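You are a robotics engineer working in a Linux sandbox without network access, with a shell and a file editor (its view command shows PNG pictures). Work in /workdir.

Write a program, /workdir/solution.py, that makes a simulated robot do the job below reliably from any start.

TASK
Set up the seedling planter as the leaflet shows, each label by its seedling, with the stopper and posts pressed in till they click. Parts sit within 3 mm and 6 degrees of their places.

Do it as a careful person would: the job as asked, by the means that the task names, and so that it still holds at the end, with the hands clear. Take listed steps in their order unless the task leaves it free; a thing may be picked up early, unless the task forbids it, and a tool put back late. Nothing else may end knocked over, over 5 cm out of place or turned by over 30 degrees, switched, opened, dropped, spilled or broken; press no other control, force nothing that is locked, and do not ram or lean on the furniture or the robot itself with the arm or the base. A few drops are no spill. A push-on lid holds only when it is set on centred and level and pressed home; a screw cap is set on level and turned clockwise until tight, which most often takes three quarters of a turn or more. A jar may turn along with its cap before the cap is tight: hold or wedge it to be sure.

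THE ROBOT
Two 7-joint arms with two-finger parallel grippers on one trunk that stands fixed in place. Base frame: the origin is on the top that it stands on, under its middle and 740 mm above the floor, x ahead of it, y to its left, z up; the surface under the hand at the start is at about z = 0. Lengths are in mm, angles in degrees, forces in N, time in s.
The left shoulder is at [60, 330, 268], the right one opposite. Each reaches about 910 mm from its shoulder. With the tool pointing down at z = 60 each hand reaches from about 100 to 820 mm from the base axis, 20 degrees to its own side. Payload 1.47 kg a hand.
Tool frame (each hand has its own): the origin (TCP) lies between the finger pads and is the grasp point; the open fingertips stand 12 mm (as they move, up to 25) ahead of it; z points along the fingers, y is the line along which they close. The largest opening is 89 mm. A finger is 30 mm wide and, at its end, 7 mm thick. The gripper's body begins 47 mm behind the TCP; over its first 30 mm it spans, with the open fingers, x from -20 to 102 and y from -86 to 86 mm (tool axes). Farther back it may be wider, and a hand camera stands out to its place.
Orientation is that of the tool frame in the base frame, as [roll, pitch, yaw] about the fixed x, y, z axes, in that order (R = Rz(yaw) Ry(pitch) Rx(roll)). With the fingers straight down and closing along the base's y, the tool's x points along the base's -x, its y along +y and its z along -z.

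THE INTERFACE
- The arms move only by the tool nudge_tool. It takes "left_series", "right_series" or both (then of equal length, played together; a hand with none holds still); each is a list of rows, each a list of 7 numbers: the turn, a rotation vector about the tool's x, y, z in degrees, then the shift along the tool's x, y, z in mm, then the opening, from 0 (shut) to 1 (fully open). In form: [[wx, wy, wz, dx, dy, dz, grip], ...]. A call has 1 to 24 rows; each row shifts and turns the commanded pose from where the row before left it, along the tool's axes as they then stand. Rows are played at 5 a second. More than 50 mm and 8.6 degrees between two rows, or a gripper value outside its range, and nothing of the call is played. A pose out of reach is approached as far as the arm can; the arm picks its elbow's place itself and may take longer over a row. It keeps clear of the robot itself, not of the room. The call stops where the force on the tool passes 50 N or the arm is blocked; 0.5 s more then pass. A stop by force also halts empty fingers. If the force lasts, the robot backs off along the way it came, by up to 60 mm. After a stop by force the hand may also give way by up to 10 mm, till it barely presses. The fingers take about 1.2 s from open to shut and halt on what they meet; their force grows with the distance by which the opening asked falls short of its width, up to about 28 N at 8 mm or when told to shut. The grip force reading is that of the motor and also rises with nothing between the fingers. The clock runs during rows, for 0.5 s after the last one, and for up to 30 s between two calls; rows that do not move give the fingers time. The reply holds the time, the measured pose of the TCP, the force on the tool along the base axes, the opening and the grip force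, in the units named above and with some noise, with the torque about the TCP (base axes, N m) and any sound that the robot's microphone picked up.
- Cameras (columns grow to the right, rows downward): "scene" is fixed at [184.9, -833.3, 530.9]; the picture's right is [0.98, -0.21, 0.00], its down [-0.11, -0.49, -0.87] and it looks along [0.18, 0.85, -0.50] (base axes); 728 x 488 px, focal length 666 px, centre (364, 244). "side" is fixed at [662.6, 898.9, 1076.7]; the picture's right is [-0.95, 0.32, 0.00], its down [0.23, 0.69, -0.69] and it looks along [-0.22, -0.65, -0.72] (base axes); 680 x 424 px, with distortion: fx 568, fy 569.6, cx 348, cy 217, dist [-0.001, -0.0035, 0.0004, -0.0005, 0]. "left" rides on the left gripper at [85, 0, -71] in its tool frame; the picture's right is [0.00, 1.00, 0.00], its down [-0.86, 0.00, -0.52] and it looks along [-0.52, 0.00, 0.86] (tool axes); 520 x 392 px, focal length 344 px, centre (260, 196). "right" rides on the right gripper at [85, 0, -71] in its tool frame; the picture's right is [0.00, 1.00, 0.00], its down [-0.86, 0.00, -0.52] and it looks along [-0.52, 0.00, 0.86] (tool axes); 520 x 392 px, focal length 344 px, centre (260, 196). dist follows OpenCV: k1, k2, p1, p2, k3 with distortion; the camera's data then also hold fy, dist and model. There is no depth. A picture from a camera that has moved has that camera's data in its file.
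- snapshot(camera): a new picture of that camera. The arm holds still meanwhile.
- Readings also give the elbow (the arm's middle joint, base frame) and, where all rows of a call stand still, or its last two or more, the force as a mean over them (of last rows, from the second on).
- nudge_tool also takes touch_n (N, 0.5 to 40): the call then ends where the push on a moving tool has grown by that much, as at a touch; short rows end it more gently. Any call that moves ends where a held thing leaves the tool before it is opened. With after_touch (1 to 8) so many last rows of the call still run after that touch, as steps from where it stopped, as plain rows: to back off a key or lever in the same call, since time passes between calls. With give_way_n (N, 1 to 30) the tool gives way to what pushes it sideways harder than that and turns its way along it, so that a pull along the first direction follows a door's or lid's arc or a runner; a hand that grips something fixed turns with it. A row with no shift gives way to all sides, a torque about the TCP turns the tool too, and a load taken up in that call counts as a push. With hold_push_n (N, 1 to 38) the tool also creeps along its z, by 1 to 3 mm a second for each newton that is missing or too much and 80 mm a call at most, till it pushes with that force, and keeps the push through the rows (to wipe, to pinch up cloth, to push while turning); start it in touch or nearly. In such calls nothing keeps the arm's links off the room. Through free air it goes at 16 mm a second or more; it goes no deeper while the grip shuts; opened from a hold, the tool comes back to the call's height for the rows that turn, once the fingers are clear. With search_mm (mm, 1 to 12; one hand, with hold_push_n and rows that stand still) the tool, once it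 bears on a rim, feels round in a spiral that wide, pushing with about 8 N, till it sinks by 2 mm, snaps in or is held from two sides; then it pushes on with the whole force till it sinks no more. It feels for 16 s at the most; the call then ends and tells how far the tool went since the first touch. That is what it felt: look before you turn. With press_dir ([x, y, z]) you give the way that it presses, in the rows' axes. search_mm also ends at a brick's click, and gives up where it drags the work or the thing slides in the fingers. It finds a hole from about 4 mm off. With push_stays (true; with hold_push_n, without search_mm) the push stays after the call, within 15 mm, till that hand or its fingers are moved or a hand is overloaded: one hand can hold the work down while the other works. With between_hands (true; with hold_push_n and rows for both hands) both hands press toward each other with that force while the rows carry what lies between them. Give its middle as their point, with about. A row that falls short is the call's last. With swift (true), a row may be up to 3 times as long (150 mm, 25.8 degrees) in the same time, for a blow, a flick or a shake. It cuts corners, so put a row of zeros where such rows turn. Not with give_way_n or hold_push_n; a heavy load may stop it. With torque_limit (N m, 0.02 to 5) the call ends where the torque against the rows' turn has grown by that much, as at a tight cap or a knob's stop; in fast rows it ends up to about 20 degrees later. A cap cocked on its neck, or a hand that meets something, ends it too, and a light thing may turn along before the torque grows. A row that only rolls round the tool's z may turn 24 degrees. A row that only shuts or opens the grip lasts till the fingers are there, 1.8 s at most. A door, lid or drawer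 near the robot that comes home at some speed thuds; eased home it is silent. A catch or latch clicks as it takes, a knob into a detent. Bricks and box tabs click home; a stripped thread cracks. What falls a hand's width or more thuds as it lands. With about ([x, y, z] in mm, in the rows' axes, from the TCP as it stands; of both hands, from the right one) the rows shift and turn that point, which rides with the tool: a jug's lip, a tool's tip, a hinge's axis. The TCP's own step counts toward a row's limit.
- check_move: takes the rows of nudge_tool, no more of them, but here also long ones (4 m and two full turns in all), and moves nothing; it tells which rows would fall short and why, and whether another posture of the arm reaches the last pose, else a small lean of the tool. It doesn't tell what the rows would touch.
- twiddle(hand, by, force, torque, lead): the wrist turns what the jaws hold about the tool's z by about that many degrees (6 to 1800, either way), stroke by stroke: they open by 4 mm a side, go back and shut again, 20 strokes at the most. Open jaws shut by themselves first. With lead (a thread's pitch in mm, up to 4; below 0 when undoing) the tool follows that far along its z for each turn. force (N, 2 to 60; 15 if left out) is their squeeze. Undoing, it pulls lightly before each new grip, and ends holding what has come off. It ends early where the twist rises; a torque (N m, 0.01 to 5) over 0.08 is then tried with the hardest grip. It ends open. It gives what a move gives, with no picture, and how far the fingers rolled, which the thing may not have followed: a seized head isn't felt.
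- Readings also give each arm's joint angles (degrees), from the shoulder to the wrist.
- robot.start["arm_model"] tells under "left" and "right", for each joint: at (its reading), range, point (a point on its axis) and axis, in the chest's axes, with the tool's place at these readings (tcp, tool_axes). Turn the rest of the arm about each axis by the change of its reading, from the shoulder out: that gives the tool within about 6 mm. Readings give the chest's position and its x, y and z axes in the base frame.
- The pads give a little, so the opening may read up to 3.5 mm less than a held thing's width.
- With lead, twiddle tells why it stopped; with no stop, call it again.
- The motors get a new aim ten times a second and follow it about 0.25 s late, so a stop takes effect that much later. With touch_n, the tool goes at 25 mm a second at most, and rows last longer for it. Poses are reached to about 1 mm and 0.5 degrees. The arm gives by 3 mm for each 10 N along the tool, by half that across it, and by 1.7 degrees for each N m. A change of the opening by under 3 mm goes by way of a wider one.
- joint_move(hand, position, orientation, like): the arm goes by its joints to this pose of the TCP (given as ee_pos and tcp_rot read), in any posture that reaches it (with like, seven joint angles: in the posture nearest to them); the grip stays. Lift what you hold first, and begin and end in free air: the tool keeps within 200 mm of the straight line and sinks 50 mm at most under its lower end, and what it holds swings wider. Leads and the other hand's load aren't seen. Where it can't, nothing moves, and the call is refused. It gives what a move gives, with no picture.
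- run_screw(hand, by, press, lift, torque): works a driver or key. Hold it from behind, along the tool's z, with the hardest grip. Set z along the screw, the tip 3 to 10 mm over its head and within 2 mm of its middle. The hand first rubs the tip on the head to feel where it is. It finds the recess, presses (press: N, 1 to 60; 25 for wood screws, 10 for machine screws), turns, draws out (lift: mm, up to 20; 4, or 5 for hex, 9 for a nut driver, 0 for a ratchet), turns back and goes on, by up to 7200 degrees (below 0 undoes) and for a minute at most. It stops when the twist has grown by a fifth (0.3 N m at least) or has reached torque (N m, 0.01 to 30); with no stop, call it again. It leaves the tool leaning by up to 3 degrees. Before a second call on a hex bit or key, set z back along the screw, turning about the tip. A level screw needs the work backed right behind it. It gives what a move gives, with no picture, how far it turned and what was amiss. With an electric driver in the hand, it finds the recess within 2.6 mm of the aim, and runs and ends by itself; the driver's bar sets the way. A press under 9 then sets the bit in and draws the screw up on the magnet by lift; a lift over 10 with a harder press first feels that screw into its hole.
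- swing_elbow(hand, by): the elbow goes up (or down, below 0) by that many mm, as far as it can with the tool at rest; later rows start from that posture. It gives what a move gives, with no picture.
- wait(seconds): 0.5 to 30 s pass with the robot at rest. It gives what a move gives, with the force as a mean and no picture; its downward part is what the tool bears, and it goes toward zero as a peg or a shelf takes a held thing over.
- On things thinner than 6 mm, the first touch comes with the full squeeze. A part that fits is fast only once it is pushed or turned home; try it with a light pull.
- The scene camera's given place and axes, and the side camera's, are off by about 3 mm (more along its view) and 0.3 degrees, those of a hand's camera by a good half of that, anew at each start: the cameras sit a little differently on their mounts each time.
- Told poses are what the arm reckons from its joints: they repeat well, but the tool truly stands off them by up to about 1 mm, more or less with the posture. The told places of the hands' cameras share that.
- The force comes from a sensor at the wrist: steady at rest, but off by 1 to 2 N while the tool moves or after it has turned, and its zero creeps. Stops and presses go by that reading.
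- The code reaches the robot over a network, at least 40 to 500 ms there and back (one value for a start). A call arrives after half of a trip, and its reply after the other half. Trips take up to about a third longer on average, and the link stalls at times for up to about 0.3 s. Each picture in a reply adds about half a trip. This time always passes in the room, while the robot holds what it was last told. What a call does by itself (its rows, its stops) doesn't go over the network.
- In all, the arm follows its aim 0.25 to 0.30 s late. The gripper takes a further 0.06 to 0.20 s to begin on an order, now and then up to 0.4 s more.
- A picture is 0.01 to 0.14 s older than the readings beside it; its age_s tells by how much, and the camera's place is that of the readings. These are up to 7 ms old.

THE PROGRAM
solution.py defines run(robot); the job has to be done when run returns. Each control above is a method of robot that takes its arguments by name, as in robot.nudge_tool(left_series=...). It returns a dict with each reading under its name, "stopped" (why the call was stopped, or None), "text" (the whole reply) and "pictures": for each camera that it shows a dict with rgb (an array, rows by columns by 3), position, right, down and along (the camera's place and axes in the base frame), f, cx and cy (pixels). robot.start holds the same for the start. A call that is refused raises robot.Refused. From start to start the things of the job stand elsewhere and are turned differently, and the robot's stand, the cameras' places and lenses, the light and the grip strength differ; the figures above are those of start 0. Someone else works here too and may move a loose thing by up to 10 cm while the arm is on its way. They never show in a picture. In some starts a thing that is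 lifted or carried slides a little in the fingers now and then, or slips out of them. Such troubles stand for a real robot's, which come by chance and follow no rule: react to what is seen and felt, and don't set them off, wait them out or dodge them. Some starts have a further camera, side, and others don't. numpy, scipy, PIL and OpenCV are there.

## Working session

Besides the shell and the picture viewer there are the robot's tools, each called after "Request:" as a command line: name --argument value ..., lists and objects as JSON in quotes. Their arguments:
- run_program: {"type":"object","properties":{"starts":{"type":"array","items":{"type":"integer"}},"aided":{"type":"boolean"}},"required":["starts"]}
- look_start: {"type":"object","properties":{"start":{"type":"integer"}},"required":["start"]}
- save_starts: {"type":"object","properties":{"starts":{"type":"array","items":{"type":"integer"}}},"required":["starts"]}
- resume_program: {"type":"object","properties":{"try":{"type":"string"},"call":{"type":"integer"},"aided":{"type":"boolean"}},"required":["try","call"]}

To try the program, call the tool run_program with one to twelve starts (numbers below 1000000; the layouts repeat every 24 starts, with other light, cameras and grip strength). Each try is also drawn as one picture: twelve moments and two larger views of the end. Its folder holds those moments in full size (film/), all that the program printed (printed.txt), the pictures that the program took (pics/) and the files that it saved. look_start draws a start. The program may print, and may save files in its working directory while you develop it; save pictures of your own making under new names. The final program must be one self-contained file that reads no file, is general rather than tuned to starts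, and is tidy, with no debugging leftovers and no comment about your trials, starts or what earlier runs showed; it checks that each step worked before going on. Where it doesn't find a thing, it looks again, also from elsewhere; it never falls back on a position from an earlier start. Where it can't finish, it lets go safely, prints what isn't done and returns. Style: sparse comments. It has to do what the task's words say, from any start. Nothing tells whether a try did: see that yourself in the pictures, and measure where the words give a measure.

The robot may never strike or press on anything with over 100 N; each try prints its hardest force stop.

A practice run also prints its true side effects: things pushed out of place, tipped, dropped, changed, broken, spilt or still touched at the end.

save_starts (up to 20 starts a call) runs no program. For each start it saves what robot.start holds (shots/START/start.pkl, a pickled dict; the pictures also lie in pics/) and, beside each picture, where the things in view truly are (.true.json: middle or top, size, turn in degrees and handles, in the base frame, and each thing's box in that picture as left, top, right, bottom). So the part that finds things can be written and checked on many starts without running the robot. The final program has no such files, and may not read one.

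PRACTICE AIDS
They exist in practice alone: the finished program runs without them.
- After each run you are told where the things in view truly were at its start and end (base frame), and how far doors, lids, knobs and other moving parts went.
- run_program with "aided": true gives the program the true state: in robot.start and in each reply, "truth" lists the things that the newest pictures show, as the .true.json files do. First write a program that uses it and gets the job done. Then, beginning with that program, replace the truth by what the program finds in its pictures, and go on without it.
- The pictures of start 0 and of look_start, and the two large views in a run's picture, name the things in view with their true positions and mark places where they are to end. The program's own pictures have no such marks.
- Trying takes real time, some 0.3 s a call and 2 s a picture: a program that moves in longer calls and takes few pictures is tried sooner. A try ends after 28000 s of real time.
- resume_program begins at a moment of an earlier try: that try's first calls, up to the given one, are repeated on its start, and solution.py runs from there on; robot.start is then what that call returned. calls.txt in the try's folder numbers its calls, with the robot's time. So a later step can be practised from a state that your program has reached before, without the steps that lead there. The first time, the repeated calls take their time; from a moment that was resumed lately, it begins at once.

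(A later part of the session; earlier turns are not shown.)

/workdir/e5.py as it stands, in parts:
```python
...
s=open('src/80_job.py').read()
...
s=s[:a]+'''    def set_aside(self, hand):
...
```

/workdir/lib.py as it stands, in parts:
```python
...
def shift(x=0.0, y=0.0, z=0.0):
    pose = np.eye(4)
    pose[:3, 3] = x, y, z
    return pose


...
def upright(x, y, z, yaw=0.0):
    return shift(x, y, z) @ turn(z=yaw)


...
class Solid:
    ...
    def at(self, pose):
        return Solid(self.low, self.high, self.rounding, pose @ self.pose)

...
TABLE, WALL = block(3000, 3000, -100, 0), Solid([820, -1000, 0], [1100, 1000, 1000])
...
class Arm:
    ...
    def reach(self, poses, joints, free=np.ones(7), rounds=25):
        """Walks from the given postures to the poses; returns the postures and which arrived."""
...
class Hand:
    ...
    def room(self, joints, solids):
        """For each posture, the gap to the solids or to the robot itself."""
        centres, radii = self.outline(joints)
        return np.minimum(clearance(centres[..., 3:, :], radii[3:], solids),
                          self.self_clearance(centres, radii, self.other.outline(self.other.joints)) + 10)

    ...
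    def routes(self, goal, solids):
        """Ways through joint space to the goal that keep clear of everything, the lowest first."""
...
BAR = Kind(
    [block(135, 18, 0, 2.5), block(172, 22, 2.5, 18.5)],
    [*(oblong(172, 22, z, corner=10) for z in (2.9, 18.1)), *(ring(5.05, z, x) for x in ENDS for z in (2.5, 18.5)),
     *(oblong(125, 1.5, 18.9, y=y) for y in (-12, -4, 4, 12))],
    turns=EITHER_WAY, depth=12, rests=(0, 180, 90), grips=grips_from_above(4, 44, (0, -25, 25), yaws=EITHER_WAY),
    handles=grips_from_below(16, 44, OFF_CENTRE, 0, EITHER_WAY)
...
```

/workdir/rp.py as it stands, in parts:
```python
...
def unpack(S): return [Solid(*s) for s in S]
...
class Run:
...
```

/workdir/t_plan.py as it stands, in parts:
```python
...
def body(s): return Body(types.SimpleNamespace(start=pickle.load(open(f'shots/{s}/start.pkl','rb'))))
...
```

```bash
cd /workdir && cat src/40_seeing.py src/50_finding.py; cat dev_log.py dev_drop.py t_fall.py t_c.py
```

```text
# ---------------------------------------------------------------- pictures

class Camera:
    """A hand's camera: its mount, the table's tint in its pictures, and the table's height as its arm reckons."""

    def __init__(self):
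        self.mount, self.tint, self.table = CAMERA_MOUNT, np.ones(3), 0.0

    def calibrate(self, views, middle):
        self.tint = np.median([view.grey / view.grey[1] for view in views], 0)
        self.mount, self.table = fit_mount(views, middle)
        for view in views:
            view.tool[2, 3] -= self.table


class View:
    """A picture from a hand's camera, with the tool's pose at that moment."""

    def __init__(self, picture, tool, camera, gap):
        self.rgb = np.asarray(picture["rgb"], np.float32)
        self.focal, self.centre = picture["f"], np.array([picture["cx"], picture["cy"]]) - 0.5
        self.size = np.array(self.rgb.shape[1::-1])
        self.tool, self.camera = shift(*place_of(tool)), camera
        axes = np.array([picture["right"], picture["down"], picture["along"]]).T
        self.tool[:3, :3] = Rotation.from_matrix(axes).as_matrix() @ CAMERA_MOUNT[:3, :3].T
        self.screens = [finger.at(self.tool) for finger in finger_solids(gap)]
        some = self.rgb[::4, ::4].reshape(-1, 3)
        greys = some[(some.min(1) > 0.6 * some.max(1)) & (some.max(1) > 55)]
        self.grey = 1.07 * np.percentile(greys if len(greys) else some + 1, 35, axis=0)

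    @property
    def pose(self):
        return self.tool @ self.camera.mount

    def project(self, points):
        pose = self.pose
        local = (points - pose[:3, 3]) @ pose[:3, :3]
        return local[..., :2] / np.maximum(local[..., 2:], 1e-3) * self.focal + self.centre

    def rays(self, pixels):
        return np.concatenate([(pixels - self.centre) / self.focal, np.ones_like(pixels[..., :1])], -1)

    def sees(self, points, solids=(), border=4):
        pixels, eye = self.project(points), place_of(self.pose)
        seen = ((pixels > border) & (pixels < self.size - 1 - border)).all(-1)
        for solid in [*solids, *self.screens]:
            seen[seen] = ~solid.hides(points[seen], eye)
        return seen


def sample(image, pixels, smoothness=cv2.INTER_CUBIC):
    flat = np.clip(pixels, -9, 9999).astype(np.float32).reshape(len(pixels), -1, 2)
    values = cv2.remap(image, flat, None, smoothness, borderMode=cv2.BORDER_REPLICATE)
    return values.reshape(pixels.shape[:-1] + image.shape[2:])


def table_matches(views, middle):
    """Spots of the table's grain that two views show: both views' numbers and both pixels."""
    axis, half, reach = np.arange(-380, 380, 1.2), 15, 8
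    ground = plane(axis + middle[0], axis + middle[1], 0)
    grains, usable = [], []
    for view in views:
        seen = sample(view.rgb, view.project(ground)).clip(0)
        grey, smooth = np.log(seen.mean(2) + 10), cv2.blur(seen, (3, 3))
        grains.append(cv2.GaussianBlur(grey, (0, 0), 1) - cv2.GaussianBlur(grey, (0, 0), 4))
        plain = (smooth.min(2) > 0.6 * smooth.max(2)) & (smooth.max(2) > 30) & view.sees(ground)
        plain &= view.pose[2, 3] > 0.55 * length(ground - place_of(view.pose))
        usable.append(cv2.erode(plain.astype(np.uint8), np.ones((41, 41)), borderValue=0))
    matches = []
    for row, column in itertools.product(range(30, len(axis) - 30, 24), repeat=2):
        spot = ground[row, column]
        showing = sorted((i for i, mask in enumerate(usable) if mask[row, column]),
                         key=lambda i: length(place_of(views[i].pose) - spot))
        for other in showing[1:]:
            patch, field = (grains[i][row - r:row + r + 1, column - r:column + r + 1]
                            for i, r in ((showing[0], half), (other, half + reach)))
            likeness = cv2.matchTemplate(field, patch, cv2.TM_CCOEFF_NORMED)
            _, best, _, (u, v) = cv2.minMaxLoc(likeness)
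            if best < 0.8 or min(u, v) == 0 or max(u, v) == 2 * reach:
                continue
            (a, b, c), (d, _, f), (g, h, i) = likeness[v - 1:v + 2, u - 1:u + 2]
            skew = (c + g - a - i) / 4
            bend = np.array([[2 * best - d - f, skew], [skew, 2 * best - b - h]])
            if np.linalg.eigvalsh(bend)[0] > 0.08:
                step = (np.linalg.solve(bend, [(f - d) / 2, (h - b) / 2]) + [u - reach, v - reach]) * 1.2
                matches.append([showing[0], other, *views[showing[0]].project(spot), *views[other].project(spot + [*step, 0])])
    return np.array(matches).reshape(-1, 6)


def fit_mount(views, middle):
    """The camera's mount, and the table's height, with which the views agree on the table's grain."""
    matches = table_matches(views, middle)
    numbers, rays = matches[:, :2].astype(int), views[0].rays(matches[:, 2:].reshape(-1, 2, 2))
    spread = np.r_[2, 2, 3, 0.2, 0.2, 0.2, 1, [0.25, 0.25, 0.25, 0.03, 0.03, 0.03] * len(views)]

    def misfit(scaled):
        change = scaled * spread
        poses = np.array([view.tool @ CAMERA_MOUNT @ nudged(change[:6] + own)
                          for view, own in zip(views, change[7:].reshape(-1, 6))])[numbers]
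        ways = (poses[..., :3, :3] @ rays[..., None])[..., 0]
        spots = poses[..., :2, 3] + ways[..., :2] * (change[6] - poses[..., 2:3, 3]) / ways[..., 2:]
        apart = (spots[:, 0] - spots[:, 1]).ravel() / 0.15
        return np.r_[apart / (1 + (apart / softness) ** 2) ** 0.4, scaled]

    found = np.zeros(len(spread))
    for softness in (20, 2):
        found = least_squares(misfit, found, max_nfev=30).x
    return CAMERA_MOUNT @ nudged(found[:6] * spread[:6]), found[6] * spread[6]


class Fit(collections.namedtuple("Fit", "pose found shown")):
    """A fitted pose, with the number of edge pieces that were found and of those that should show."""

    @property
    def share(self):
        return self.found / max(self.shown, 1)


def edge_profiles(view, pieces, reach):
    """How sharply the colour changes across each piece of edge, every half pixel out to reach."""
    pixels = view.project(pieces)
    across = unit(np.gradient(pixels, axis=1))[..., ::-1] * [1, -1]
    offsets = np.arange(-2 * reach - 1, 2 * reach + 2) / 2
    colours = sample(view.rgb, pixels[:, :, None] + across[:, :, None] * offsets[:, None])
    change = colours[:, :, 2:] - colours[:, :, :-2]
    change = 3 * change - 2 * change.mean(-1, keepdims=True)
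    steady = np.maximum(length(change.mean(1)) - 0.5 * length(change.std(1)), 0)
    return steady / (colours.mean((1, 2, 3))[:, None] + 40), across


def fit_edges(kind, pose, views, spread, solids=(), frame=None):
    """Moves a pose until the kind's edges lie on those in the views.

    spread: how far off the pose may be, along and about the axes of frame.
    """
    frame = shift(*apply(pose, kind.middle)) if frame is None else frame
    spread, rest = np.array(spread, float), inverse(frame) @ pose
    dice, state = np.random.default_rng(0), np.zeros(6)
    for rough in (True, False, False):
        now = frame @ nudged(state * spread) @ rest
        moves = frame @ nudged((state + 0.01 * np.eye(6)) * spread) @ rest @ inverse(now)
        reach = 45 if rough else 6
        strengths, slopes, scales = [], [], []
        for view in views:
            pieces = kind.visible_edges(now, view, solids)
            if len(pieces):
                strength, across = edge_profiles(view, pieces, reach)
                pixels = view.project(pieces)
                strengths.append(strength)
                slopes.append(np.stack([((view.project(apply(move, pieces)) - pixels) * across).sum(-1).mean(1) / 0.01
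                                        for move in moves], 1))
                scales.append(view.focal / length(pieces[:, 0] - place_of(view.pose)))
        if not strengths:
            return Fit(pose, 0, 0)
        strength, slope, scale = np.vstack(strengths).astype(np.float32), np.vstack(slopes), np.concatenate(scales)
        rows, offsets = np.arange(len(slope)), np.arange(-2 * reach, 2 * reach + 1) / 2
        step = np.zeros(6)
        if rough:
            trials, width = dice.normal(size=(2500, 6)), max(np.median(length(slope)), 1.0)
            evidence = strength / (strength + 0.12)
            for scatter in (0.25, 0.12, 0.06, 0.03, 0.015):
                blurred = cv2.GaussianBlur(evidence, (0, 1), max(1.2 * scatter * width, 1.0))
                columns = np.rint(2 * (trials @ slope.T + reach)).astype(int).clip(0, 4 * reach)
                best = trials[np.argsort(0.15 * (trials ** 2).sum(1) - blurred[rows, columns].sum(1))[:40]]
                trials = np.vstack([best, best.repeat(25, 0) + scatter * dice.normal(size=(1000, 6))])
            step = best[0]
        before, after = np.roll(strength, 1, 1), np.roll(strength, -1, 1)
        peak = (strength > before) & (strength >= after) & (strength > 0.04) & (abs(offsets) < reach)
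        places = offsets + np.where(peak, (after - before) / (4 * (2 * strength - before - after) + 1e-9), 0)
        noise = np.hypot(0.25, 0.1 * scale)
        for window in (4, 3, 2.5, 2.5, 2.5):
            off = (places - (slope @ step)[:, None]) / (window * noise[:, None])
            trust = peak * strength / (strength + 0.1) / (1 + off ** 2) ** 2
            chosen = trust.argmax(1)
            weight = trust[rows, chosen] / (2 * noise) ** 2
            step = np.linalg.solve((slope.T * weight) @ slope + np.eye(6), (slope.T * weight) @ places[rows, chosen] - state)
        state = state + step
    found = (peak & (strength > 0.1) & (abs(places - (slope @ step)[:, None]) < 2.5 * noise[:, None])).any(1)
    return Fit(frame @ nudged(state * spread) @ rest, found.sum(), len(found))
# ---------------------------------------------------------------- finding things

# Log of red over green, of green over blue and of brightness, against the table's: none, full, full, none.
COLOURS = {"white": [(-0.25, -0.15, 0.02, 0.1), (-0.3, -0.2, 0.02, 0.12), (0.05, 0.45, 8, 9)],
           "black": [(-0.3, -0.2, 0.06, 0.14), (-0.35, -0.22, 0.02, 0.12), (-9, -8, -0.8, 0.0)],
           "metal": [(-0.25, -0.15, 0.08, 0.16), (-0.3, -0.2, 0.08, 0.18), (-1.3, -0.8, 8, 9)],
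           "wood": [(0.02, 0.07, 0.28, 0.38), (0.1, 0.18, 0.5, 0.62), (-1.6, -1.0, 8, 9)],
           "clay": [(-0.1, 0.38, 8, 9), (0.08, 0.16, 0.6, 0.9), (-9, -8, 8, 9)],
           "blue": [(-9, -8, -0.16, -0.08), (-9, -8, -0.3, -0.2), (-9, -8, 8, 9)],
           "basil": [(-9, -8, -0.12, -0.04), (0.1, 0.25, 8, 9), (-9, -8, 8, 9)],
           "radish": [(0.1, 0.2, 0.6, 0.8), (-0.45, -0.3, 0.02, 0.1), (-1.6, -1.0, 8, 9)],
           "squash": [(-0.08, 0.0, 0.3, 0.42), (0.45, 0.62, 8, 9), (-1.6, -1.0, 8, 9)]}
KINDRED_COLOURS = {"wood", "clay"}, {"white", "metal"}
CELL = 3.0


def texture(light):
    """How far the picture runs in one direction, as along a rod, and how rough it is against the table's grain."""
    dy, dx = np.gradient(light)
    xx, xy, yy = (cv2.GaussianBlur(product, (0, 0), 2.2) for product in (dx * dx, dx * dy, dy * dy))
    directed = np.hypot(xx - yy, 2 * xy)
    rough = np.sqrt(abs(xx + yy - directed))
    return directed / (xx + yy + 1e-9), rough / (np.percentile(rough, 60) + 1e-9)


def colour_map(view, colour):
    light = np.log(cv2.GaussianBlur(view.rgb, (0, 0), 0.8) / (view.camera.tint * view.grey[1]) + 0.04)
    features = light[..., 0] - light[..., 1], light[..., 1] - light[..., 2], light.max(2)
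    likeness = np.prod([np.interp(f, ramp, (0, 1, 1, 0)) for f, ramp in zip(features, COLOURS[colour])], 0)
    if colour == "metal":
        directed, rough = texture(light.mean(2))
        likeness *= np.interp(directed, (0.4, 0.75), (0, 1)) * np.interp(rough, (0.6, 1.1), (1, 0))
    return likeness.astype(np.float32)


def uncovered(view, solids):
    free = np.ones(view.rgb.shape[:2], np.float32)
    for solid in [*solids, *view.screens]:
        points = solid.points(100)
        points = points[apply(inverse(view.pose), points)[:, 2] > 15]
        if len(points) > 2:
            cv2.fillConvexPoly(free, cv2.convexHull(np.rint(view.project(points)).astype(np.int32)), 0)
    return cv2.erode(free, np.ones((5, 5)))


def template(kind, pose, levels):
    """For each level, weights on the cells inside the posed kind and, negative, on those just outside its outline."""
    rim = max(3, int(np.sqrt(kind.radius * np.ptp(levels)) / 12))
    half = int(kind.radius / CELL) + rim + 2
    axis = np.arange(-half, half + 1) * CELL
    gaps = np.array([np.min([solid.at(pose).distance(plane(axis, axis, z)) for solid in kind.body], 0) for z in levels])
    plan = np.zeros(gaps.shape[1:], np.uint8)
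    for solid in kind.body:
        cv2.fillConvexPoly(plan, cv2.convexHull(np.rint(solid.at(pose).corners()[:, :2] / CELL + half).astype(np.int32)), 1)
    inside, outside = gaps < 1, (cv2.dilate(plan, None, iterations=rim) > plan) & (gaps < rim * CELL + 16)
    return inside / inside.sum() - outside / outside.sum()


def likely_poses(thing, tilt, views, area, covered):
    """Poses within an area (two corners) at which the thing's colour fills its shape and ends there; the best first."""
    kind = thing.kind
    xs, ys = (np.arange(low, high, CELL) for low, high in zip(*area))
    rest = kind.resting(turn(x=tilt))
    levels = np.ptp(apply(rest, kind.points)[:, 2]) * np.array([0.06, 0.35, 0.65])
    sums = np.zeros((len(levels), len(ys), len(xs), 2))
    for view in views:
        free = uncovered(view, covered)
        both = np.dstack([colour_map(view, thing.colour) * free, free])
        for total, z in zip(sums, levels):
            points = plane(xs, ys, z)
            weight = np.interp(length(points - place_of(view.pose)), (500, 900), (1, 0.05))
            total += cv2.remap(both, view.project(points).clip(-9, 9999).astype(np.float32), None, cv2.INTER_LINEAR) * weight[..., None]
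    layers = ((sums[..., 0] + 0.05) / (sums[..., 1] + 0.2)).astype(np.float32)
    yaws = np.linspace(0, 360, 1 if kind.round and tilt % 180 == 0 else 4 * int(np.clip(kind.radius / 9, 6, 18)), endpoint=False)
    if kind is LEAFLET:
        yaws = yaws[abs(yaws - 270) < 60]
    elif not tilt:
        yaws = yaws[yaws < 180]
    scores = np.array([sum(cv2.filter2D(layer, -1, weights) for layer, weights in zip(layers, template(kind, turn(z=yaw) @ rest, levels)))
                       for yaw in yaws])
    best = scores.max(0)
    peaks = np.argwhere((best == cv2.dilate(best, None, iterations=4 + int(kind.radius / 20))) & (best > 0.15))
    return [(best[row, column], upright(xs[column], ys[row], 0, yaws[scores[:, row, column].argmax()]) @ rest)
            for row, column in sorted(peaks, key=lambda peak: -best[tuple(peak)])[:6]]


def look_alikes(thing, others):
    """The solids that could be taken for the thing by their colour."""
    alike = [other for other in others
             if other.kind is LEAFLET or {other.colour, thing.colour} in ({thing.colour}, *KINDRED_COLOURS)]
    return STAND + solids_of(alike) + [solid.at(other.pose) for other in alike for solid in other.kind.body]


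def search_standing(thing, views, area, others):
    """The pose on the table, out of those that the colours suggest, whose edges show best, with a score for it."""
    kind, best = thing.kind, (0.0, None)
    solids = solids_of(others) + [solid.at(other.pose) for other in others for solid in other.kind.body[:1]]
    loose = 3 + kind.radius * np.sqrt(kind.height) / 150
    for tilt in kind.rests if kind in (STOPPER, CUP) else (0,):
        for fill, rough in likely_poses(thing, tilt, views, area, look_alikes(thing, others)):
            if fill + 0.95 < best[0]:
                break
            middle, near = shift(*apply(rough, kind.middle)), clearest(views, kind, rough, solids)
            for angle in (0, 180) if tilt % 180 or len(kind.turns) == 1 else (0,):
                fit = Fit(middle @ turn(z=angle) @ inverse(middle) @ rough, 0, 0)
                for spread in (loose, loose / 3):
                    fit = fit_edges(kind, fit.pose, near, standing_spread(kind, spread), solids)
                is_free = clearance(apply(fit.pose, [kind.middle]), 0, solids) > -3
                if fit.found >= 8 and fill + fit.share > best[0] and is_free:
                    best = fill + fit.share, fit.pose
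    return best


def clearest(views, kind, pose, solids):
    worth = [len(kind.visible_edges(pose, view, solids)) / length(place_of(view.pose - pose)) for view in views]
    return [views[i] for i in np.argsort(worth)[:-6:-1]]


def standing_spread(kind, sideways):
    return sideways, sideways, 0.4, 0.1, 0.1, np.degrees(sideways / kind.radius)


def colour_share(colour, points, views, solids):
    """How much of the colour the views show at the points; None if they are hidden."""
    seen = [(view, points[view.sees(points, solids)]) for view in views]
    values = [sample(colour_map(view, colour), view.project(shown)) for view, shown in seen if len(shown)]
    return np.concatenate(values).mean() if values else None


def plate_is_in_front(pose, views, solids):
    """Whether the name plate is on the -y wall of a trough at this pose; None if neither wall shows."""
    votes = []
    for side in (-1, 1):
        facing = [view for view in views if side * apply(inverse(pose), place_of(view.pose))[1] > 55 + 0.3 * view.pose[2, 3]]
        middle, beside = (colour_share("clay", apply(pose, grid(xs, [56 * side], (27, 31, 35))), facing, solids)
                          for xs in (range(-45, 46, 5), (-110, -95, -80, 80, 95, 110)))
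        if middle is not None and beside is not None:
            votes.append(side * (middle - 0.5 * beside))
    return sum(votes) > 0 if abs(sum(votes)) > 0.2 else None
import types, pickle, time, traceback, sys
np.set_printoptions(precision=2, suppress=True, linewidth=200)
_N = dict(call=0, pic=0); _FITS = []; _VIEWS = {}
def _logged(self, control, **a):
    hand = a.get('hand') or a.get('camera') or ('left' if 'left_series' in a else 'right' if 'right_series' in a else getattr(self, '_h', 'left'))
    self._h = hand
    opt = {k: v for k, v in a.items() if k not in ('hand', 'left_series', 'right_series', 'like', 'orientation', 'position', 'press_dir', 'seconds')}
    rows = a.get(hand + '_series')
    what = f"{len(rows)}x{np.sum(rows, 0)[:6].round(1)} g{rows[-1][6] * 88.7:.0f}" if rows else np.round(a.get('position', []), 1)
    try:
        L = getattr(self.real, control)(**a)
    except self.real.Refused as e:
        print('  # REFUSED', control, hand, what, np.round(a.get('like', [])), e); raise
    _N['call'] += 1
    if control == 'snapshot':
        _N['truth'] = L.get('truth')
        if 'heard' in L['text']: print('SNAPSHOT', L['text'])
        return L
    extra = [l for l in L['text'].split('\n') if not l.startswith(('left_', 'right_', 'chest', 'clock')) and 'joints allow' not in l]
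    print(f"  # {L['clock']} {control[:5]} {hand[0]} {what} {opt or ''} -> {L[hand + '_ee_pos']} {L[hand + '_tcp_rot']} F{L[hand + '_wrist_force']} T{L[hand + '_wrist_torque']} o{L[hand + '_opening']}/{L[hand + '_grasp_force']}", np.round(L[hand + '_joint angles']) if control == 'joint_move' else '', extra or '')
    return L
class _Proxy:
    def __init__(self, real): self.real, self.start, self.Refused, self._h = real, real.start, real.Refused, 'left'
    def __getattr__(self, control): return lambda **a: _logged(self, control, **a)
_KN = {id(v): k for k, v in list(globals().items()) if isinstance(v, Kind)}
_look = Hand.look
def _look2(self):
    v = _look(self); _N['pic'] += 1; v.n = _N['pic']; v.hand = self.name; _VIEWS[v.n] = types.SimpleNamespace(hand=self.name, tool=v.tool, camera=v.camera, truth=_N.get('truth'), gap=self.opening); v.truth = _N.get('truth'); print('PIC', v.n, self.name, 'call', _N['call']); return v
Hand.look = _look2
_fit = fit_edges
def _pack(solids): return [(s.low, s.high, s.rounding, s.pose) for s in solids]
def fit_edges(kind, pose, views, spread, solids=(), frame=None):
    out = _fit(kind, pose, views, spread, solids, frame); who = sys._getframe(1).f_code.co_name
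    if not who.startswith('search'):
        F = shift(*apply(pose, kind.middle)) if frame is None else frame; d = inverse(F) @ out[0] @ inverse(pose) @ F
        if who != 'review' or (out.shown > 12 and out.share < 0.5): print('FIT', len(_FITS), who, _KN[id(kind)], [v.n for v in views][:3], spread[0], place_of(d).round(1), turn_of(d).round(1), round(out.share, 2), out.found)
        _FITS.append(dict(kind=_KN[id(kind)], who=who, pose=pose, views=[v.n for v in views], screens=[_pack(v.screens) for v in views], spread=spread, solids=_pack(solids), frame=frame, out=tuple(out)))
    return out
def _searching(inner):
    def outer(thing, views, area, others, *more):
        out = inner(thing, views, area, others, *more)
        print('SEARCH', len(_FITS), thing.name, [v.n for v in views][:3], round(out[0], 2), *([apply(out[1], thing.kind.middle).round(), round(yaw_of(out[1])), round(tilt_of(out[1]))] if out[0] else []),
              *{str((t['centre'], t['yaw'], t['tilt'])) for v in views for t in v.truth or () if more and t['name'].endswith(thing.name)})
        _FITS.append(dict(who=inner.__name__, name=thing.name, kind=_KN[id(thing.kind)], colour=thing.colour, more=more, area=area, views=[v.n for v in views], screens=[_pack(v.screens) for v in views], others=[(_KN[id(o.kind)], o.colour, o.pose) for o in others if id(o.kind) in _KN], out=out))
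        return out
    return outer
search_standing, search_fallen = _searching(search_standing), _searching(search_fallen)
_lower = Job.lower
def _lower2(self, hand, goal, offset):
    print('LOWER', _KN[id(hand.held.kind)], hand.name, np.round(offset, 1), place_of(goal).round(1), 'tool', (place_of(goal @ inverse(hand.held.local)) + UP * hand.camera.table).round(1)); return _lower(self, hand, goal, offset)
Job.lower = _lower2
_plan, _rescue = plan_carry, plan_rescue
def _st(kind, s): return s and f"{s.hand.name} c{s.cost:.0f} g{[g is s.grip for g in kind.holds].index(True)} w{s.grip.width} r{s.room:.0f} t{180 - tilt_of(s.tool):.0f}"
def plan_carry(hands, kind, pose, goal, solids):
    out = _plan(hands, kind, pose, goal, solids)
    print('PLAN', len(_FITS), _KN[id(kind)], *[_st(kind, s) for s in out or [None]])
    _FITS.append(dict(who='plan', kind=_KN[id(kind)], pose=pose, goal=goal, solids=_pack(solids)))
    return out
def plan_rescue(hands, kind, pose, solids):
    out = _rescue(hands, kind, pose, solids); print('RESCUE', _st(kind, out)); return out
_run = run
def run(robot):
    try: _run(_Proxy(robot))
    except Exception: print('EXC', traceback.format_exc())
    pickle.dump(dict(fits=_FITS, views={n: dict(hand=v.hand, tool=v.tool, mount=v.camera.mount, tint=v.camera.tint, gap=v.gap, truth=v.truth) for n, v in _VIEWS.items()}), open('log.pkl', 'wb'))
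    print(' ' * 3000)
# dev only: opens the fingers during a carry to exercise the recovery; skips parts that fail
_D = dict(left=None, seen=collections.Counter(), dice=None, skip=set())
_CHANCE = {DECK: (1, .6), LABEL: (1, .3), BAR: (1, .7)}
_grasp = Hand.grasp
def _grasp2(self, thing, width):
    _grasp(self, thing, width)
    if _D['dice'] is None: _D['dice'] = np.random.default_rng(int(abs(np.sum(self.body.robot.start['left_ee_pos']) * 10)))
    if self.other.held or width != thing.kind.grips[0].width: return
    if _D['dice'].random() < (*_CHANCE.get(thing.kind, ()), *[0] * 30)[_D['seen'][thing]]: _D['left'] = [_D['dice'].choice(['lift', 'way', 'way', 'end']), self, thing]
    _D['seen'][thing] += 1
Hand.grasp = _grasp2
_bcall = Body.call
def _bcall2(self, control, **a):
    if _D['left']:
        when, hand, thing = _D['left']; rows = None; u = _D['dice'].uniform(.2, 1)
        if hand.held is not thing: _D['left'] = None
        elif when == 'lift' and len(a.get(hand.name + '_series', [])) > 2 and a[hand.name + '_series'][0][5] < -8:
            rows = [list(r) for r in a[hand.name + '_series']]; rows = rows[:int(len(rows) * u) + 1]
        elif control == 'joint_move' and a['hand'] == hand.name and (when == 'way' or length((a['position'] - place_of(thing.goal))[:2]) < 60):
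            at = lambda s: hand.joints + (np.array(a['like']) - hand.joints) * s
            if when == 'end': u = 1
            j, p = at(u - .12), hand.arm.pose(at(u)); _D['left'] = None
            hand.swing(hand.arm.pose(j), j); d = inverse(hand.pose) @ p
            rows = [[*map(float, np.clip(turn_of(d) / 4, -4.5, 4.5)), *map(float, place_of(d) / 4), 0] for _ in range(4)]
        if rows:
            _D['left'] = None; g = min(1, (hand.opening + 8) / FULL_GAP)
            for r in rows[-2:]: r[6] = g
            self.robot.nudge_tool(**{hand.name + '_series': rows[:20] + [[0] * 6 + [g]] * 4})
            print('DROP', thing.name, when, place_of(hand.pose).round())
            self.reading = self.robot.wait(seconds=0.5)
            raise Lost(hand.let_go(), "slipped out")
    return _bcall(self, control, **a)
Body.call = _bcall2
_install, _left = Job.install, Job.left_to_do
def _install2(self, thing):
    try: _install(self, thing)
    except Exception as e:
        print('Stopping (dev skip)', e, '' if isinstance(e, Hopeless) else traceback.format_exc()); _D['skip'].add(thing)
        if 'cannot be found' in str(e): thing.host, thing.local = None, shift(3000)
        for p in self.scene.parts:
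            if p.base in _D['skip'] or (p.kind is BAR and thing.kind is POST): _D['skip'].add(p)
        self.withdraw()
Job.install = _install2
Job.left_to_do = lambda self: [p for p in _left(self) if p not in _D['skip']]
from rp import *
import sys
# t_fall.py run [numbers]: re-runs logged fallen searches, prints against truth
R=Run(sys.argv[1]); ims=[]
for i in map(int,sys.argv[2:]) if sys.argv[2:] else [i for i,F in enumerate(R.fits) if F['who']=='search_fallen']:
    a=R.sargs(i); t=time.time(); s,p=search_fallen(*a); k=a[0].kind
    print(i,R.fits[i]['name'],round(s,2),apply(p,k.middle).round(1),round(yaw_of(p)),round(tilt_of(p)),'%.0fs'%(time.time()-t),*{str((t['centre'],t['yaw'],t['tilt'])) for v in a[1] for t in v.truth or () if t['name'].endswith(R.fits[i]['name'])})
    ims+=[draw(v,k,p,solids_of(a[3]),300) for v in (a[1]*3)[:3]]
mont(ims,'v/a.png',3)
from rp import *
from t_plan import body
def st(kind,s): return s and f"{s.hand.name} c{s.cost:.0f} w{s.grip.width} r{s.room:.0f} t{180 - tilt_of(s.tool):.0f}"
def replan(run,i,pose=None):
    r=Run(run); F=r.fits[i]; k=getattr(lib,F['kind']); b=body(int(run.split('start')[1])%24); S=unpack(F['solids']); t=time.time(); pose=F['pose'] if pose is None else pose(F['pose'])
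    th=Thing('x',k,'white'); th.local=pose; th.taken_from=pose; FP=S+STAND+FIX.solids()+[Solid(*[(-142,-55,0),(142,55,65)],0,S[3].pose)]
    p=plan_carry(b.hands,k,pose,F['goal'],S); print(run,i,F['kind'],p and [st(k,s) for s in p],round(time.time()-t),end=' ')
    s=p[0] if p else plan_rescue(b.hands,k,pose,S)
    if not s:
        s,w=plan_drag(b.hands,th,S,FP); print('drag',st(k,s),w,round(time.time()-t)); return
    g=s.hand; th.local=inverse(s.tool)@pose; th.host=g; g.held=th; g.width=b.reading[g.name+'_opening']=s.grip.width
    if not p:
        print('rescue',st(k,s),end=' ')
        for P,s2,d in itertools.islice(clear_places(g,S,FP),10):
            ok=plan_carry(b.hands,k,P,F['goal'],S); print(place_of(P)[:2].round(),d,bool(ok),end=';')
            if ok: break
    elif p[0].hand is not p[1].hand:
        try: m=plan_meeting(g,th,[p[1].grip],[TABLE.at(shift(z=90))]+S); print('meet',place_of(m[0]).round(),end='')
        except NoWay: print('no meeting',end='')
    print('',round(time.time()-t))
if __name__=='__main__':
    for a in (('017_start108',236),('017_start118',148),('017_start118',472),('017_start111',215),('017_start116',378)): replan(*a)
    for roll in (90,-90,45,135): replan('017_start116',378,lambda p:upright(200,560,0,60)@BAR.resting(turn(x=roll)))
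    for roll in (188,90,-90,45,-45,135): replan('017_start116',15,lambda p:shift(*place_of(p))@turn(z=yaw_of(p))@DECK.resting(turn(x=roll)))
```

```bash
cd /workdir && cat rp.py st2.py; tail -40 runs/018_start123/printed.txt | cut -c1-220
```

```text
from data import *
import glob,json,lib
def unpack(S): return [Solid(*s) for s in S]
FIX=Thing('f',Kind([WALL]+[s for y in(330,-330) for s in(cylinder(66,0,12,60,y),cylinder(50,0,268,60,y),block(25,25,0,50,-15,y))],[]),'white'); FIX.local=np.eye(4)
class Run:
    def __init__(s,name):
        s.dir=glob.glob(f'/workdir/runs/*{name}')[-1] if '_' in name else sorted(glob.glob(f'/workdir/runs/*start{name}'))[-1]; s.log=pickle.load(open(s.dir+'/log.pkl','rb')); s.fits=s.log['fits']
        s.files=[f for f in sorted(glob.glob(s.dir+'/pics/*.png'),key=lambda f:int(f.split('/')[-1].split('_')[0])) if '/000_' not in f]
    def view(s,n,screens=None):
        m=s.log['views'][n]; f=s.files[n-1]; pic=json.load(open(f[:-3]+'json')); pic['rgb']=cv2.imread(f)[:,:,::-1]
        c=Camera(); c.mount,c.tint=m['mount'],m['tint']; v=View(pic,m['tool'],c,m.get('gap',88)); v.tool=m['tool']; v.n=n; v.truth=m.get('truth')
        if screens is not None: v.screens=unpack(screens)
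        return v
    def views(s,i): F=s.fits[i]; return [s.view(n,sc) for n,sc in zip(F['views'],F['screens'])]
    def args(s,i): F=s.fits[i]; return [getattr(lib,F['kind']),F['pose'],s.views(i),F['spread'],unpack(F['solids']),F['frame']]
    def sargs(s,i):
        F=s.fits[i]; O=[]
        for k,c,p in F['others']: O.append(Thing(k,getattr(lib,k),c)); O[-1].local=p
        if F['who']=='search_fallen': O.append(FIX)
        return [Thing('x',getattr(lib,F['kind']),F['colour']),s.views(i),F['area'],O,*F.get('more',[])]
    def show(s,i,size=400,**k):
        F=s.fits[i]; p=F['out'][1] if F['who'].startswith('search') else F['out'][0]
        return [draw(v,getattr(lib,F['kind']),p,unpack(F.get('solids',[])),size,**k) for v in s.views(i)[:3]]
import sys,re,glob
# st2.py prefix: compact story of drops / searches / plans / troubles
for f in sorted(sum((glob.glob(f'runs/{p}*/printed.txt') for p in sys.argv[1:]),[])):
    print(f.split('/')[1]); out=[]; S=''
    for l in open(f):
        l=l.strip()
        if l.startswith('DROP'): out.append('DROP-'+l.split('[')[0].split()[-1])
        elif l.startswith('SEARCH') and int(l.split()[1])>14:
            m=re.search(r'\] ([\d.]+) ?(\[.*?\])? ?(-?\d+)? ?(\d+)?',l); S='S%s=%s'%(l.split()[1],m.group(1))+(' z%s t%s'%(m.group(2)[1:-1].split()[-1][:-1],m.group(4)) if m.group(2) else '')
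            if out and out[-1].startswith('S%d='%(int(l.split()[1])-1)): out.pop()
            out.append(S)
        elif l.startswith('PLAN'): w=l.split(); out.append('P-' if 'None' in l else 'P'+w[3][0]+w[9][0])
        elif l.startswith('RESCUE'): out.append('Q-' if 'None' in l else 'Q'+l.split()[4])
        elif l.startswith(('Setting','Stopping','EXC')): out.append('<'+re.sub(r'Setting the .*?: |the (left|right) (hand|arm) was stopped.*?hand\): |the |\w+ label |light bar |deck ','',l)[:26]+'>')
        elif 'REFUSED' in l: out.append('R')
        elif l.startswith('The ') and 'in place' in l:
            if len(out)>1: print('  ',l[4:-13],':',' '.join(out)[:700])
            out=[]
    if out: print('   end',' '.join(out)[:500])
  # 1409.7 nudge l 1x[0. 0. 0. 0. 0. 0.] g89  -> [335.1, 319.0, 520.5] [179.8, 30.0, 95.3] F[0.3, 0.1, 0.4] T[0.04, 0.06, -0.02] o88.9/0.0  
  # 1410.6 nudge r 1x[0. 0. 0. 0. 0. 0.] g89  -> [70.3, -719.8, 440.2] [-180.0, -0.1, -87.9] F[0.2, 0.4, -0.3] T[-0.05, 0.03, 0.01] o88.9/0.0  
Setting the light bar: the left arm finds no way to [ 70. 720. 440.].
  # 1411.7 nudge l 1x[0. 0. 0. 0. 0. 0.] g89  -> [335.1, 319.0, 520.5] [179.8, 30.0, 95.3] F[0.3, 0.4, 0.7] T[0.03, 0.06, -0.02] o88.9/0.1  
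  # 1412.6 nudge r 1x[0. 0. 0. 0. 0. 0.] g89  -> [70.3, -719.8, 440.2] [-180.0, -0.1, -87.9] F[0.2, 0.4, -0.1] T[-0.06, 0.03, 0.01] o88.9/0.0  
Setting the light bar: the left arm finds no way to [ 70. 720. 440.].
  # 1413.7 nudge l 1x[0. 0. 0. 0. 0. 0.] g89  -> [335.1, 319.0, 520.5] [179.8, 30.0, 95.3] F[0.2, 0.5, 0.4] T[0.0, 0.05, -0.02] o88.9/0.0  
  # 1414.7 nudge r 1x[0. 0. 0. 0. 0. 0.] g89  -> [70.3, -719.8, 440.2] [-180.0, -0.1, -87.9] F[0.2, 0.3, 0.0] T[-0.03, 0.03, 0.01] o88.9/0.0  
Setting the light bar: the left arm finds no way to [ 70. 720. 440.].
  # 1415.8 nudge l 1x[0. 0. 0. 0. 0. 0.] g89  -> [335.1, 319.0, 520.5] [179.8, 30.0, 95.3] F[0.5, 0.2, 0.1] T[0.01, 0.08, -0.04] o88.9/0.1  
  # 1416.7 nudge r 1x[0. 0. 0. 0. 0. 0.] g89  -> [70.3, -719.8, 440.1] [-180.0, -0.1, -87.9] F[0.0, 0.4, -0.2] T[-0.05, 0.0, 0.01] o88.9/0.0  
Setting the light bar: the left arm finds no way to [ 70. 720. 440.].
  # 1417.8 nudge l 1x[0. 0. 0. 0. 0. 0.] g89  -> [335.1, 319.0, 520.5] [179.8, 30.0, 95.3] F[0.3, 0.2, 0.2] T[0.01, 0.05, -0.02] o88.9/0.0  
  # 1418.7 nudge r 1x[0. 0. 0. 0. 0. 0.] g89  -> [70.3, -719.8, 440.2] [-180.0, -0.1, -87.9] F[0.1, 0.5, 0.0] T[-0.07, 0.01, 0.01] o88.9/0.0  
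Setting the light bar: the left arm finds no way to [ 70. 720. 440.].
  # 1419.8 nudge l 1x[0. 0. 0. 0. 0. 0.] g89  -> [335.1, 319.0, 520.5] [179.8, 30.0, 95.3] F[0.4, 0.3, 0.1] T[0.0, 0.07, -0.03] o88.9/0.1  
  # 1420.8 nudge r 1x[0. 0. 0. 0. 0. 0.] g89  -> [70.3, -719.8, 440.2] [-180.0, -0.1, -87.9] F[0.1, 0.4, -0.1] T[-0.05, 0.01, 0.02] o88.9/0.1  
Setting the light bar: the left arm finds no way to [ 70. 720. 440.].
  # 1421.9 nudge l 1x[0. 0. 0. 0. 0. 0.] g89  -> [335.1, 319.0, 520.5] [179.8, 30.0, 95.3] F[0.5, 0.4, 0.1] T[-0.01, 0.08, -0.04] o88.9/0.0  
  # 1422.8 nudge r 1x[0. 0. 0. 0. 0. 0.] g89  -> [70.3, -719.8, 440.2] [-180.0, -0.1, -87.9] F[0.3, 0.5, -0.1] T[-0.07, 0.04, 0.02] o88.9/0.0  
Setting the light bar: the left arm finds no way to [ 70. 720. 440.].
  # 1423.9 nudge l 1x[0. 0. 0. 0. 0. 0.] g89  -> [335.1, 319.0, 520.5] [179.8, 30.0, 95.3] F[0.5, 0.3, 0.2] T[0.0, 0.08, -0.04] o88.9/0.1  
  # 1424.8 nudge r 1x[0. 0. 0. 0. 0. 0.] g89  -> [70.3, -719.8, 440.2] [-180.0, -0.1, -87.9] F[0.2, 0.6, -0.2] T[-0.08, 0.02, 0.02] o88.9/0.0  
Setting the light bar: the left arm finds no way to [ 70. 720. 440.].
  # 1426.0 nudge l 1x[0. 0. 0. 0. 0. 0.] g89  -> [335.1, 319.0, 520.5] [179.8, 30.0, 95.3] F[0.5, 0.3, 0.0] T[-0.01, 0.09, -0.04] o88.9/0.1  
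  # 1426.9 nudge r 1x[0. 0. 0. 0. 0. 0.] g89  -> [70.3, -719.8, 440.2] [-180.0, -0.1, -87.9] F[0.2, 0.6, -0.1] T[-0.07, 0.04, 0.01] o88.9/0.1  
Setting the light bar: the left arm finds no way to [ 70. 720. 440.].
  # 1428.0 nudge l 1x[0. 0. 0. 0. 0. 0.] g89  -> [335.1, 319.0, 520.5] [179.8, 30.0, 95.3] F[0.4, 0.2, -0.1] T[0.0, 0.06, -0.03] o88.9/0.0  
  # 1428.9 nudge r 1x[0. 0. 0. 0. 0. 0.] g89  -> [70.3, -719.8, 440.2] [-180.0, -0.1, -87.9] F[0.2, 0.4, -0.2] T[-0.05, 0.02, 0.01] o88.9/0.1  
Setting the light bar: the left arm finds no way to [ 70. 720. 440.].
  # 1430.0 nudge l 1x[0. 0. 0. 0. 0. 0.] g89  -> [335.1, 319.0, 520.5] [179.8, 30.0, 95.3] F[0.5, 0.3, 0.1] T[0.0, 0.09, -0.04] o88.9/0.2  
  # 1430.9 nudge r 1x[0. 0. 0. 0. 0. 0.] g89  -> [70.3, -719.8, 440.1] [-180.0, -0.1, -87.9] F[0.1, 0.5, -0.3] T[-0.06, 0.01, 0.01] o88.9/0.2  
Setting the light bar: the left arm finds no way to [ 70. 720. 440.].
Stopping (dev skip) the light bar could not be set 
The light bar is in place.
  # 1432.3 nudge l 1x[0. 0. 0. 0. 0. 0.] g89  -> [335.2, 319.0, 520.5] [179.8, 30.0, 95.3] F[0.3, 0.3, 0.2] T[0.01, 0.06, -0.02] o88.9/0.0  
  # 1434.0 nudge r 1x[0. 0. 0. 0. 0. 0.] g89  -> [70.3, -719.8, 440.1] [-180.0, -0.1, -87.9] F[0.0, 0.3, -0.4] T[-0.03, 0.0, 0.02] o88.9/0.0  
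Stopping: the left arm finds no way to [ 70. 720. 440.].
The planter is set up.
                                                                                                                                                                                                                            
```

```bash
cd /workdir && grep -n "DROP light bar" runs/018_start123/printed.txt; n=$(grep -n "DROP light bar" runs/018_start123/printed.txt | tail -1 | cut -d: -f1); sed -n "$((n-8)),$((n+14))p" runs/018_start123/printed.txt | cut -c1-260; cat t_plan.py
```

```text
1193:DROP light bar end [325. 307. 484.]
  # 1384.1 nudge l 5x[-0.   0.   0.   9.  -0.  15.6] g58 {'touch_n': 3} -> [206.7, 290.5, 33.5] [-179.8, 29.9, -87.0] F[0.1, 0.3, 0.2] T[-0.06, 0.01, 0.01] o57.7/0.1  
  # 1386.1 nudge l 1x[0. 0. 0. 0. 0. 0.] g0  -> [206.6, 290.6, 33.4] [-179.8, 29.9, -87.0] F[-0.2, 0.4, 0.2] T[-0.16, 0.01, -0.07] o44.1/27.9  
  # 1387.7 nudge l 5x[ -0.    0.    0.  -10.    0.  -17.3] g0  -> [206.3, 290.6, 53.0] [-179.8, 29.9, -87.0] F[0.1, -0.1, -2.0] T[0.02, 0.01, 0.0] o44.1/27.1  
  # 1389.9 nudge l 8x[   0.1    0.1   -0.   -59.    -0.1 -102.8] g0  -> [206.1, 290.9, 172.7] [-179.8, 29.9, -87.0] F[0.4, 0.2, -1.9] T[-0.02, 0.04, 0.02] o44.1/27.5  
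  # 1392.5 joint l [205.9 290.8 490.9]  -> [205.8, 290.5, 491.1] [-179.9, 30.1, -87.2] F[0.1, 0.3, -2.0] T[-0.02, 0.01, 0.0] o44.1/26.6 [ 44. -38.   4. 106. -23. 132. -53.] 
  # 1394.7 joint l [247.7 274.  462.8]  -> [248.3, 274.1, 463.5] [-179.2, 14.4, 1.3] F[-0.6, 0.3, -1.6] T[-0.04, -0.09, 0.0] o44.1/27.6 [ 11. -34.   1. 106.   3. 122.  15.] 
  # 1396.7 joint l [324.6 307.  484.6]  -> [324.7, 307.2, 484.7] [177.8, 27.0, 83.6] F[0.4, 0.4, -1.3] T[0.01, 0.07, -0.02] o44.1/27.6 [-17. -30.  -2. 105.  26. 113.  74.] 
  # 1398.9 nudge l 8x[ -3.5  -2.7 -10.6   8.    9.9 -10.6] g52  -> [335.3, 318.5, 491.2] [179.9, 30.0, 95.3] F[0.4, 0.2, 0.2] T[0.01, 0.07, -0.02] o52.5/0.1  ['heard: thud']
DROP light bar end [325. 307. 484.]
  # 1399.9 wait l []  -> [335.3, 318.5, 491.2] [179.9, 30.0, 95.3] F[0.3, 0.0, 0.3] T[0.05, 0.05, -0.02] o52.5/0.1  
  # 1401.0 nudge l 1x[0. 0. 0. 0. 0. 0.] g64  -> [335.3, 318.5, 491.2] [179.9, 30.0, 95.3] F[0.3, 0.3, 0.4] T[0.02, 0.05, -0.02] o63.3/0.0  
Setting the light bar: the light bar slipped out.
  # 1402.4 nudge l 4x[  0.  -0.  -0. -15.   0. -26.] g64  -> [335.1, 319.0, 520.6] [179.8, 30.0, 95.3] F[0.3, 0.4, 0.7] T[0.04, 0.06, -0.03] o63.3/0.0  
  # 1403.8 nudge l 1x[0. 0. 0. 0. 0. 0.] g89  -> [335.1, 319.0, 520.5] [179.8, 30.0, 95.3] F[0.4, 0.1, 0.2] T[0.03, 0.07, -0.03] o88.9/0.1  
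  # 1406.6 nudge r 1x[0. 0. 0. 0. 0. 0.] g89  -> [70.2, -719.8, 440.1] [-180.0, -0.1, -87.9] F[0.1, 0.5, -0.5] T[-0.07, 0.02, 0.01] o88.9/0.0  
Setting the light bar: the left arm finds no way to [ 70. 720. 440.].
  # 1407.7 nudge l 1x[0. 0. 0. 0. 0. 0.] g89  -> [335.1, 319.0, 520.5] [179.8, 30.0, 95.3] F[0.3, 0.0, 0.3] T[0.06, 0.06, -0.02] o88.9/0.0  
  # 1408.6 nudge r 1x[0. 0. 0. 0. 0. 0.] g89  -> [70.3, -719.8, 440.1] [-180.0, -0.1, -87.9] F[0.1, 0.4, -0.4] T[-0.06, 0.02, 0.01] o88.9/0.1  
Setting the light bar: the left arm finds no way to [ 70. 720. 440.].
  # 1409.7 nudge l 1x[0. 0. 0. 0. 0. 0.] g89  -> [335.1, 319.0, 520.5] [179.8, 30.0, 95.3] F[0.3, 0.1, 0.4] T[0.04, 0.06, -0.02] o88.9/0.0  
  # 1410.6 nudge r 1x[0. 0. 0. 0. 0. 0.] g89  -> [70.3, -719.8, 440.2] [-180.0, -0.1, -87.9] F[0.2, 0.4, -0.3] T[-0.05, 0.03, 0.01] o88.9/0.0  
Setting the light bar: the left arm finds no way to [ 70. 720. 440.].
  # 1411.7 nudge l 1x[0. 0. 0. 0. 0. 0.] g89  -> [335.1, 319.0, 520.5] [179.8, 30.0, 95.3] F[0.3, 0.4, 0.7] T[0.03, 0.06, -0.02] o88.9/0.1  
from lib import *
exec(open('dev_truth.py').read())
import pickle,tab,time,sys,types
def body(s): return Body(types.SimpleNamespace(start=pickle.load(open(f'shots/{s}/start.pkl','rb'))))
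if __name__=='__main__':
 for s in range(int(sys.argv[1]),24,2):
    b=body(s); things=true_things(tab.truth(s)); out=[]; t0=time.time()
    for th,host,seat in true_steps(things):
        sol=[x for t in things if t is not th for x in t.solids()]
        p=plan_carry(b.hands,th.kind,th.pose,host.pose@seat,sol)
        out.append(th.name.split()[-1][:2]+':'+(p[0].hand.name[0]+(p[1].hand.name[0] if p[0].hand is not p[1].hand else '')+f"{p[0].cost+p[1].cost:.0f}"+(f"/{p[1].grip.cost:.0f}" if p[1].grip.cost else '') if p[1] else 'NONE'))
        th.host=host; th.local=seat
    print(s,' '.join(out),round(time.time()-t0),flush=True)
```

```bash
cd /workdir && cat > t_123.py <<'E'
from rp import *
from t_plan import body
r=Run('018_start123'); F=[f for f in r.fits if f['who']=='plan'][-1]; S=unpack(F['solids'])
L=[f for f in r.fits if f['who']=='fitted']
b=body(123%24); R,h=b.hands
P=shift(335.1,319,520.5); P[:3,:3]=Rotation.from_euler('xyz',[179.8,30,95.3],degrees=True).as_matrix()
j,ok=h.arm.reach(P[None],np.array([[-17.,-30,-2,105,26,113,74]])); print(j,ok)
b.reading['left_joint angles']=j[0]; b.reading['right_joint angles']=R.parked
g=[g for g in BAR.grips if abs(g.cost-15)<.1][0]
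bar=[s.at(upright(335,319,480,95.3)) for s in BAR.solids]
for extra in ([],bar):
    O=[TABLE.at(shift(z=90))]+S+extra
    print(h.room(np.array([j[0],h.parked]),O), len(list(h.routes(h.parked,O))))
E
./py t_123.py
```

```text
[[-19.84 -27.11  -3.98  97.92  29.85 115.61  83.72]] [ True]
[80. 80.] 21
[22.56 80.  ] 0
```

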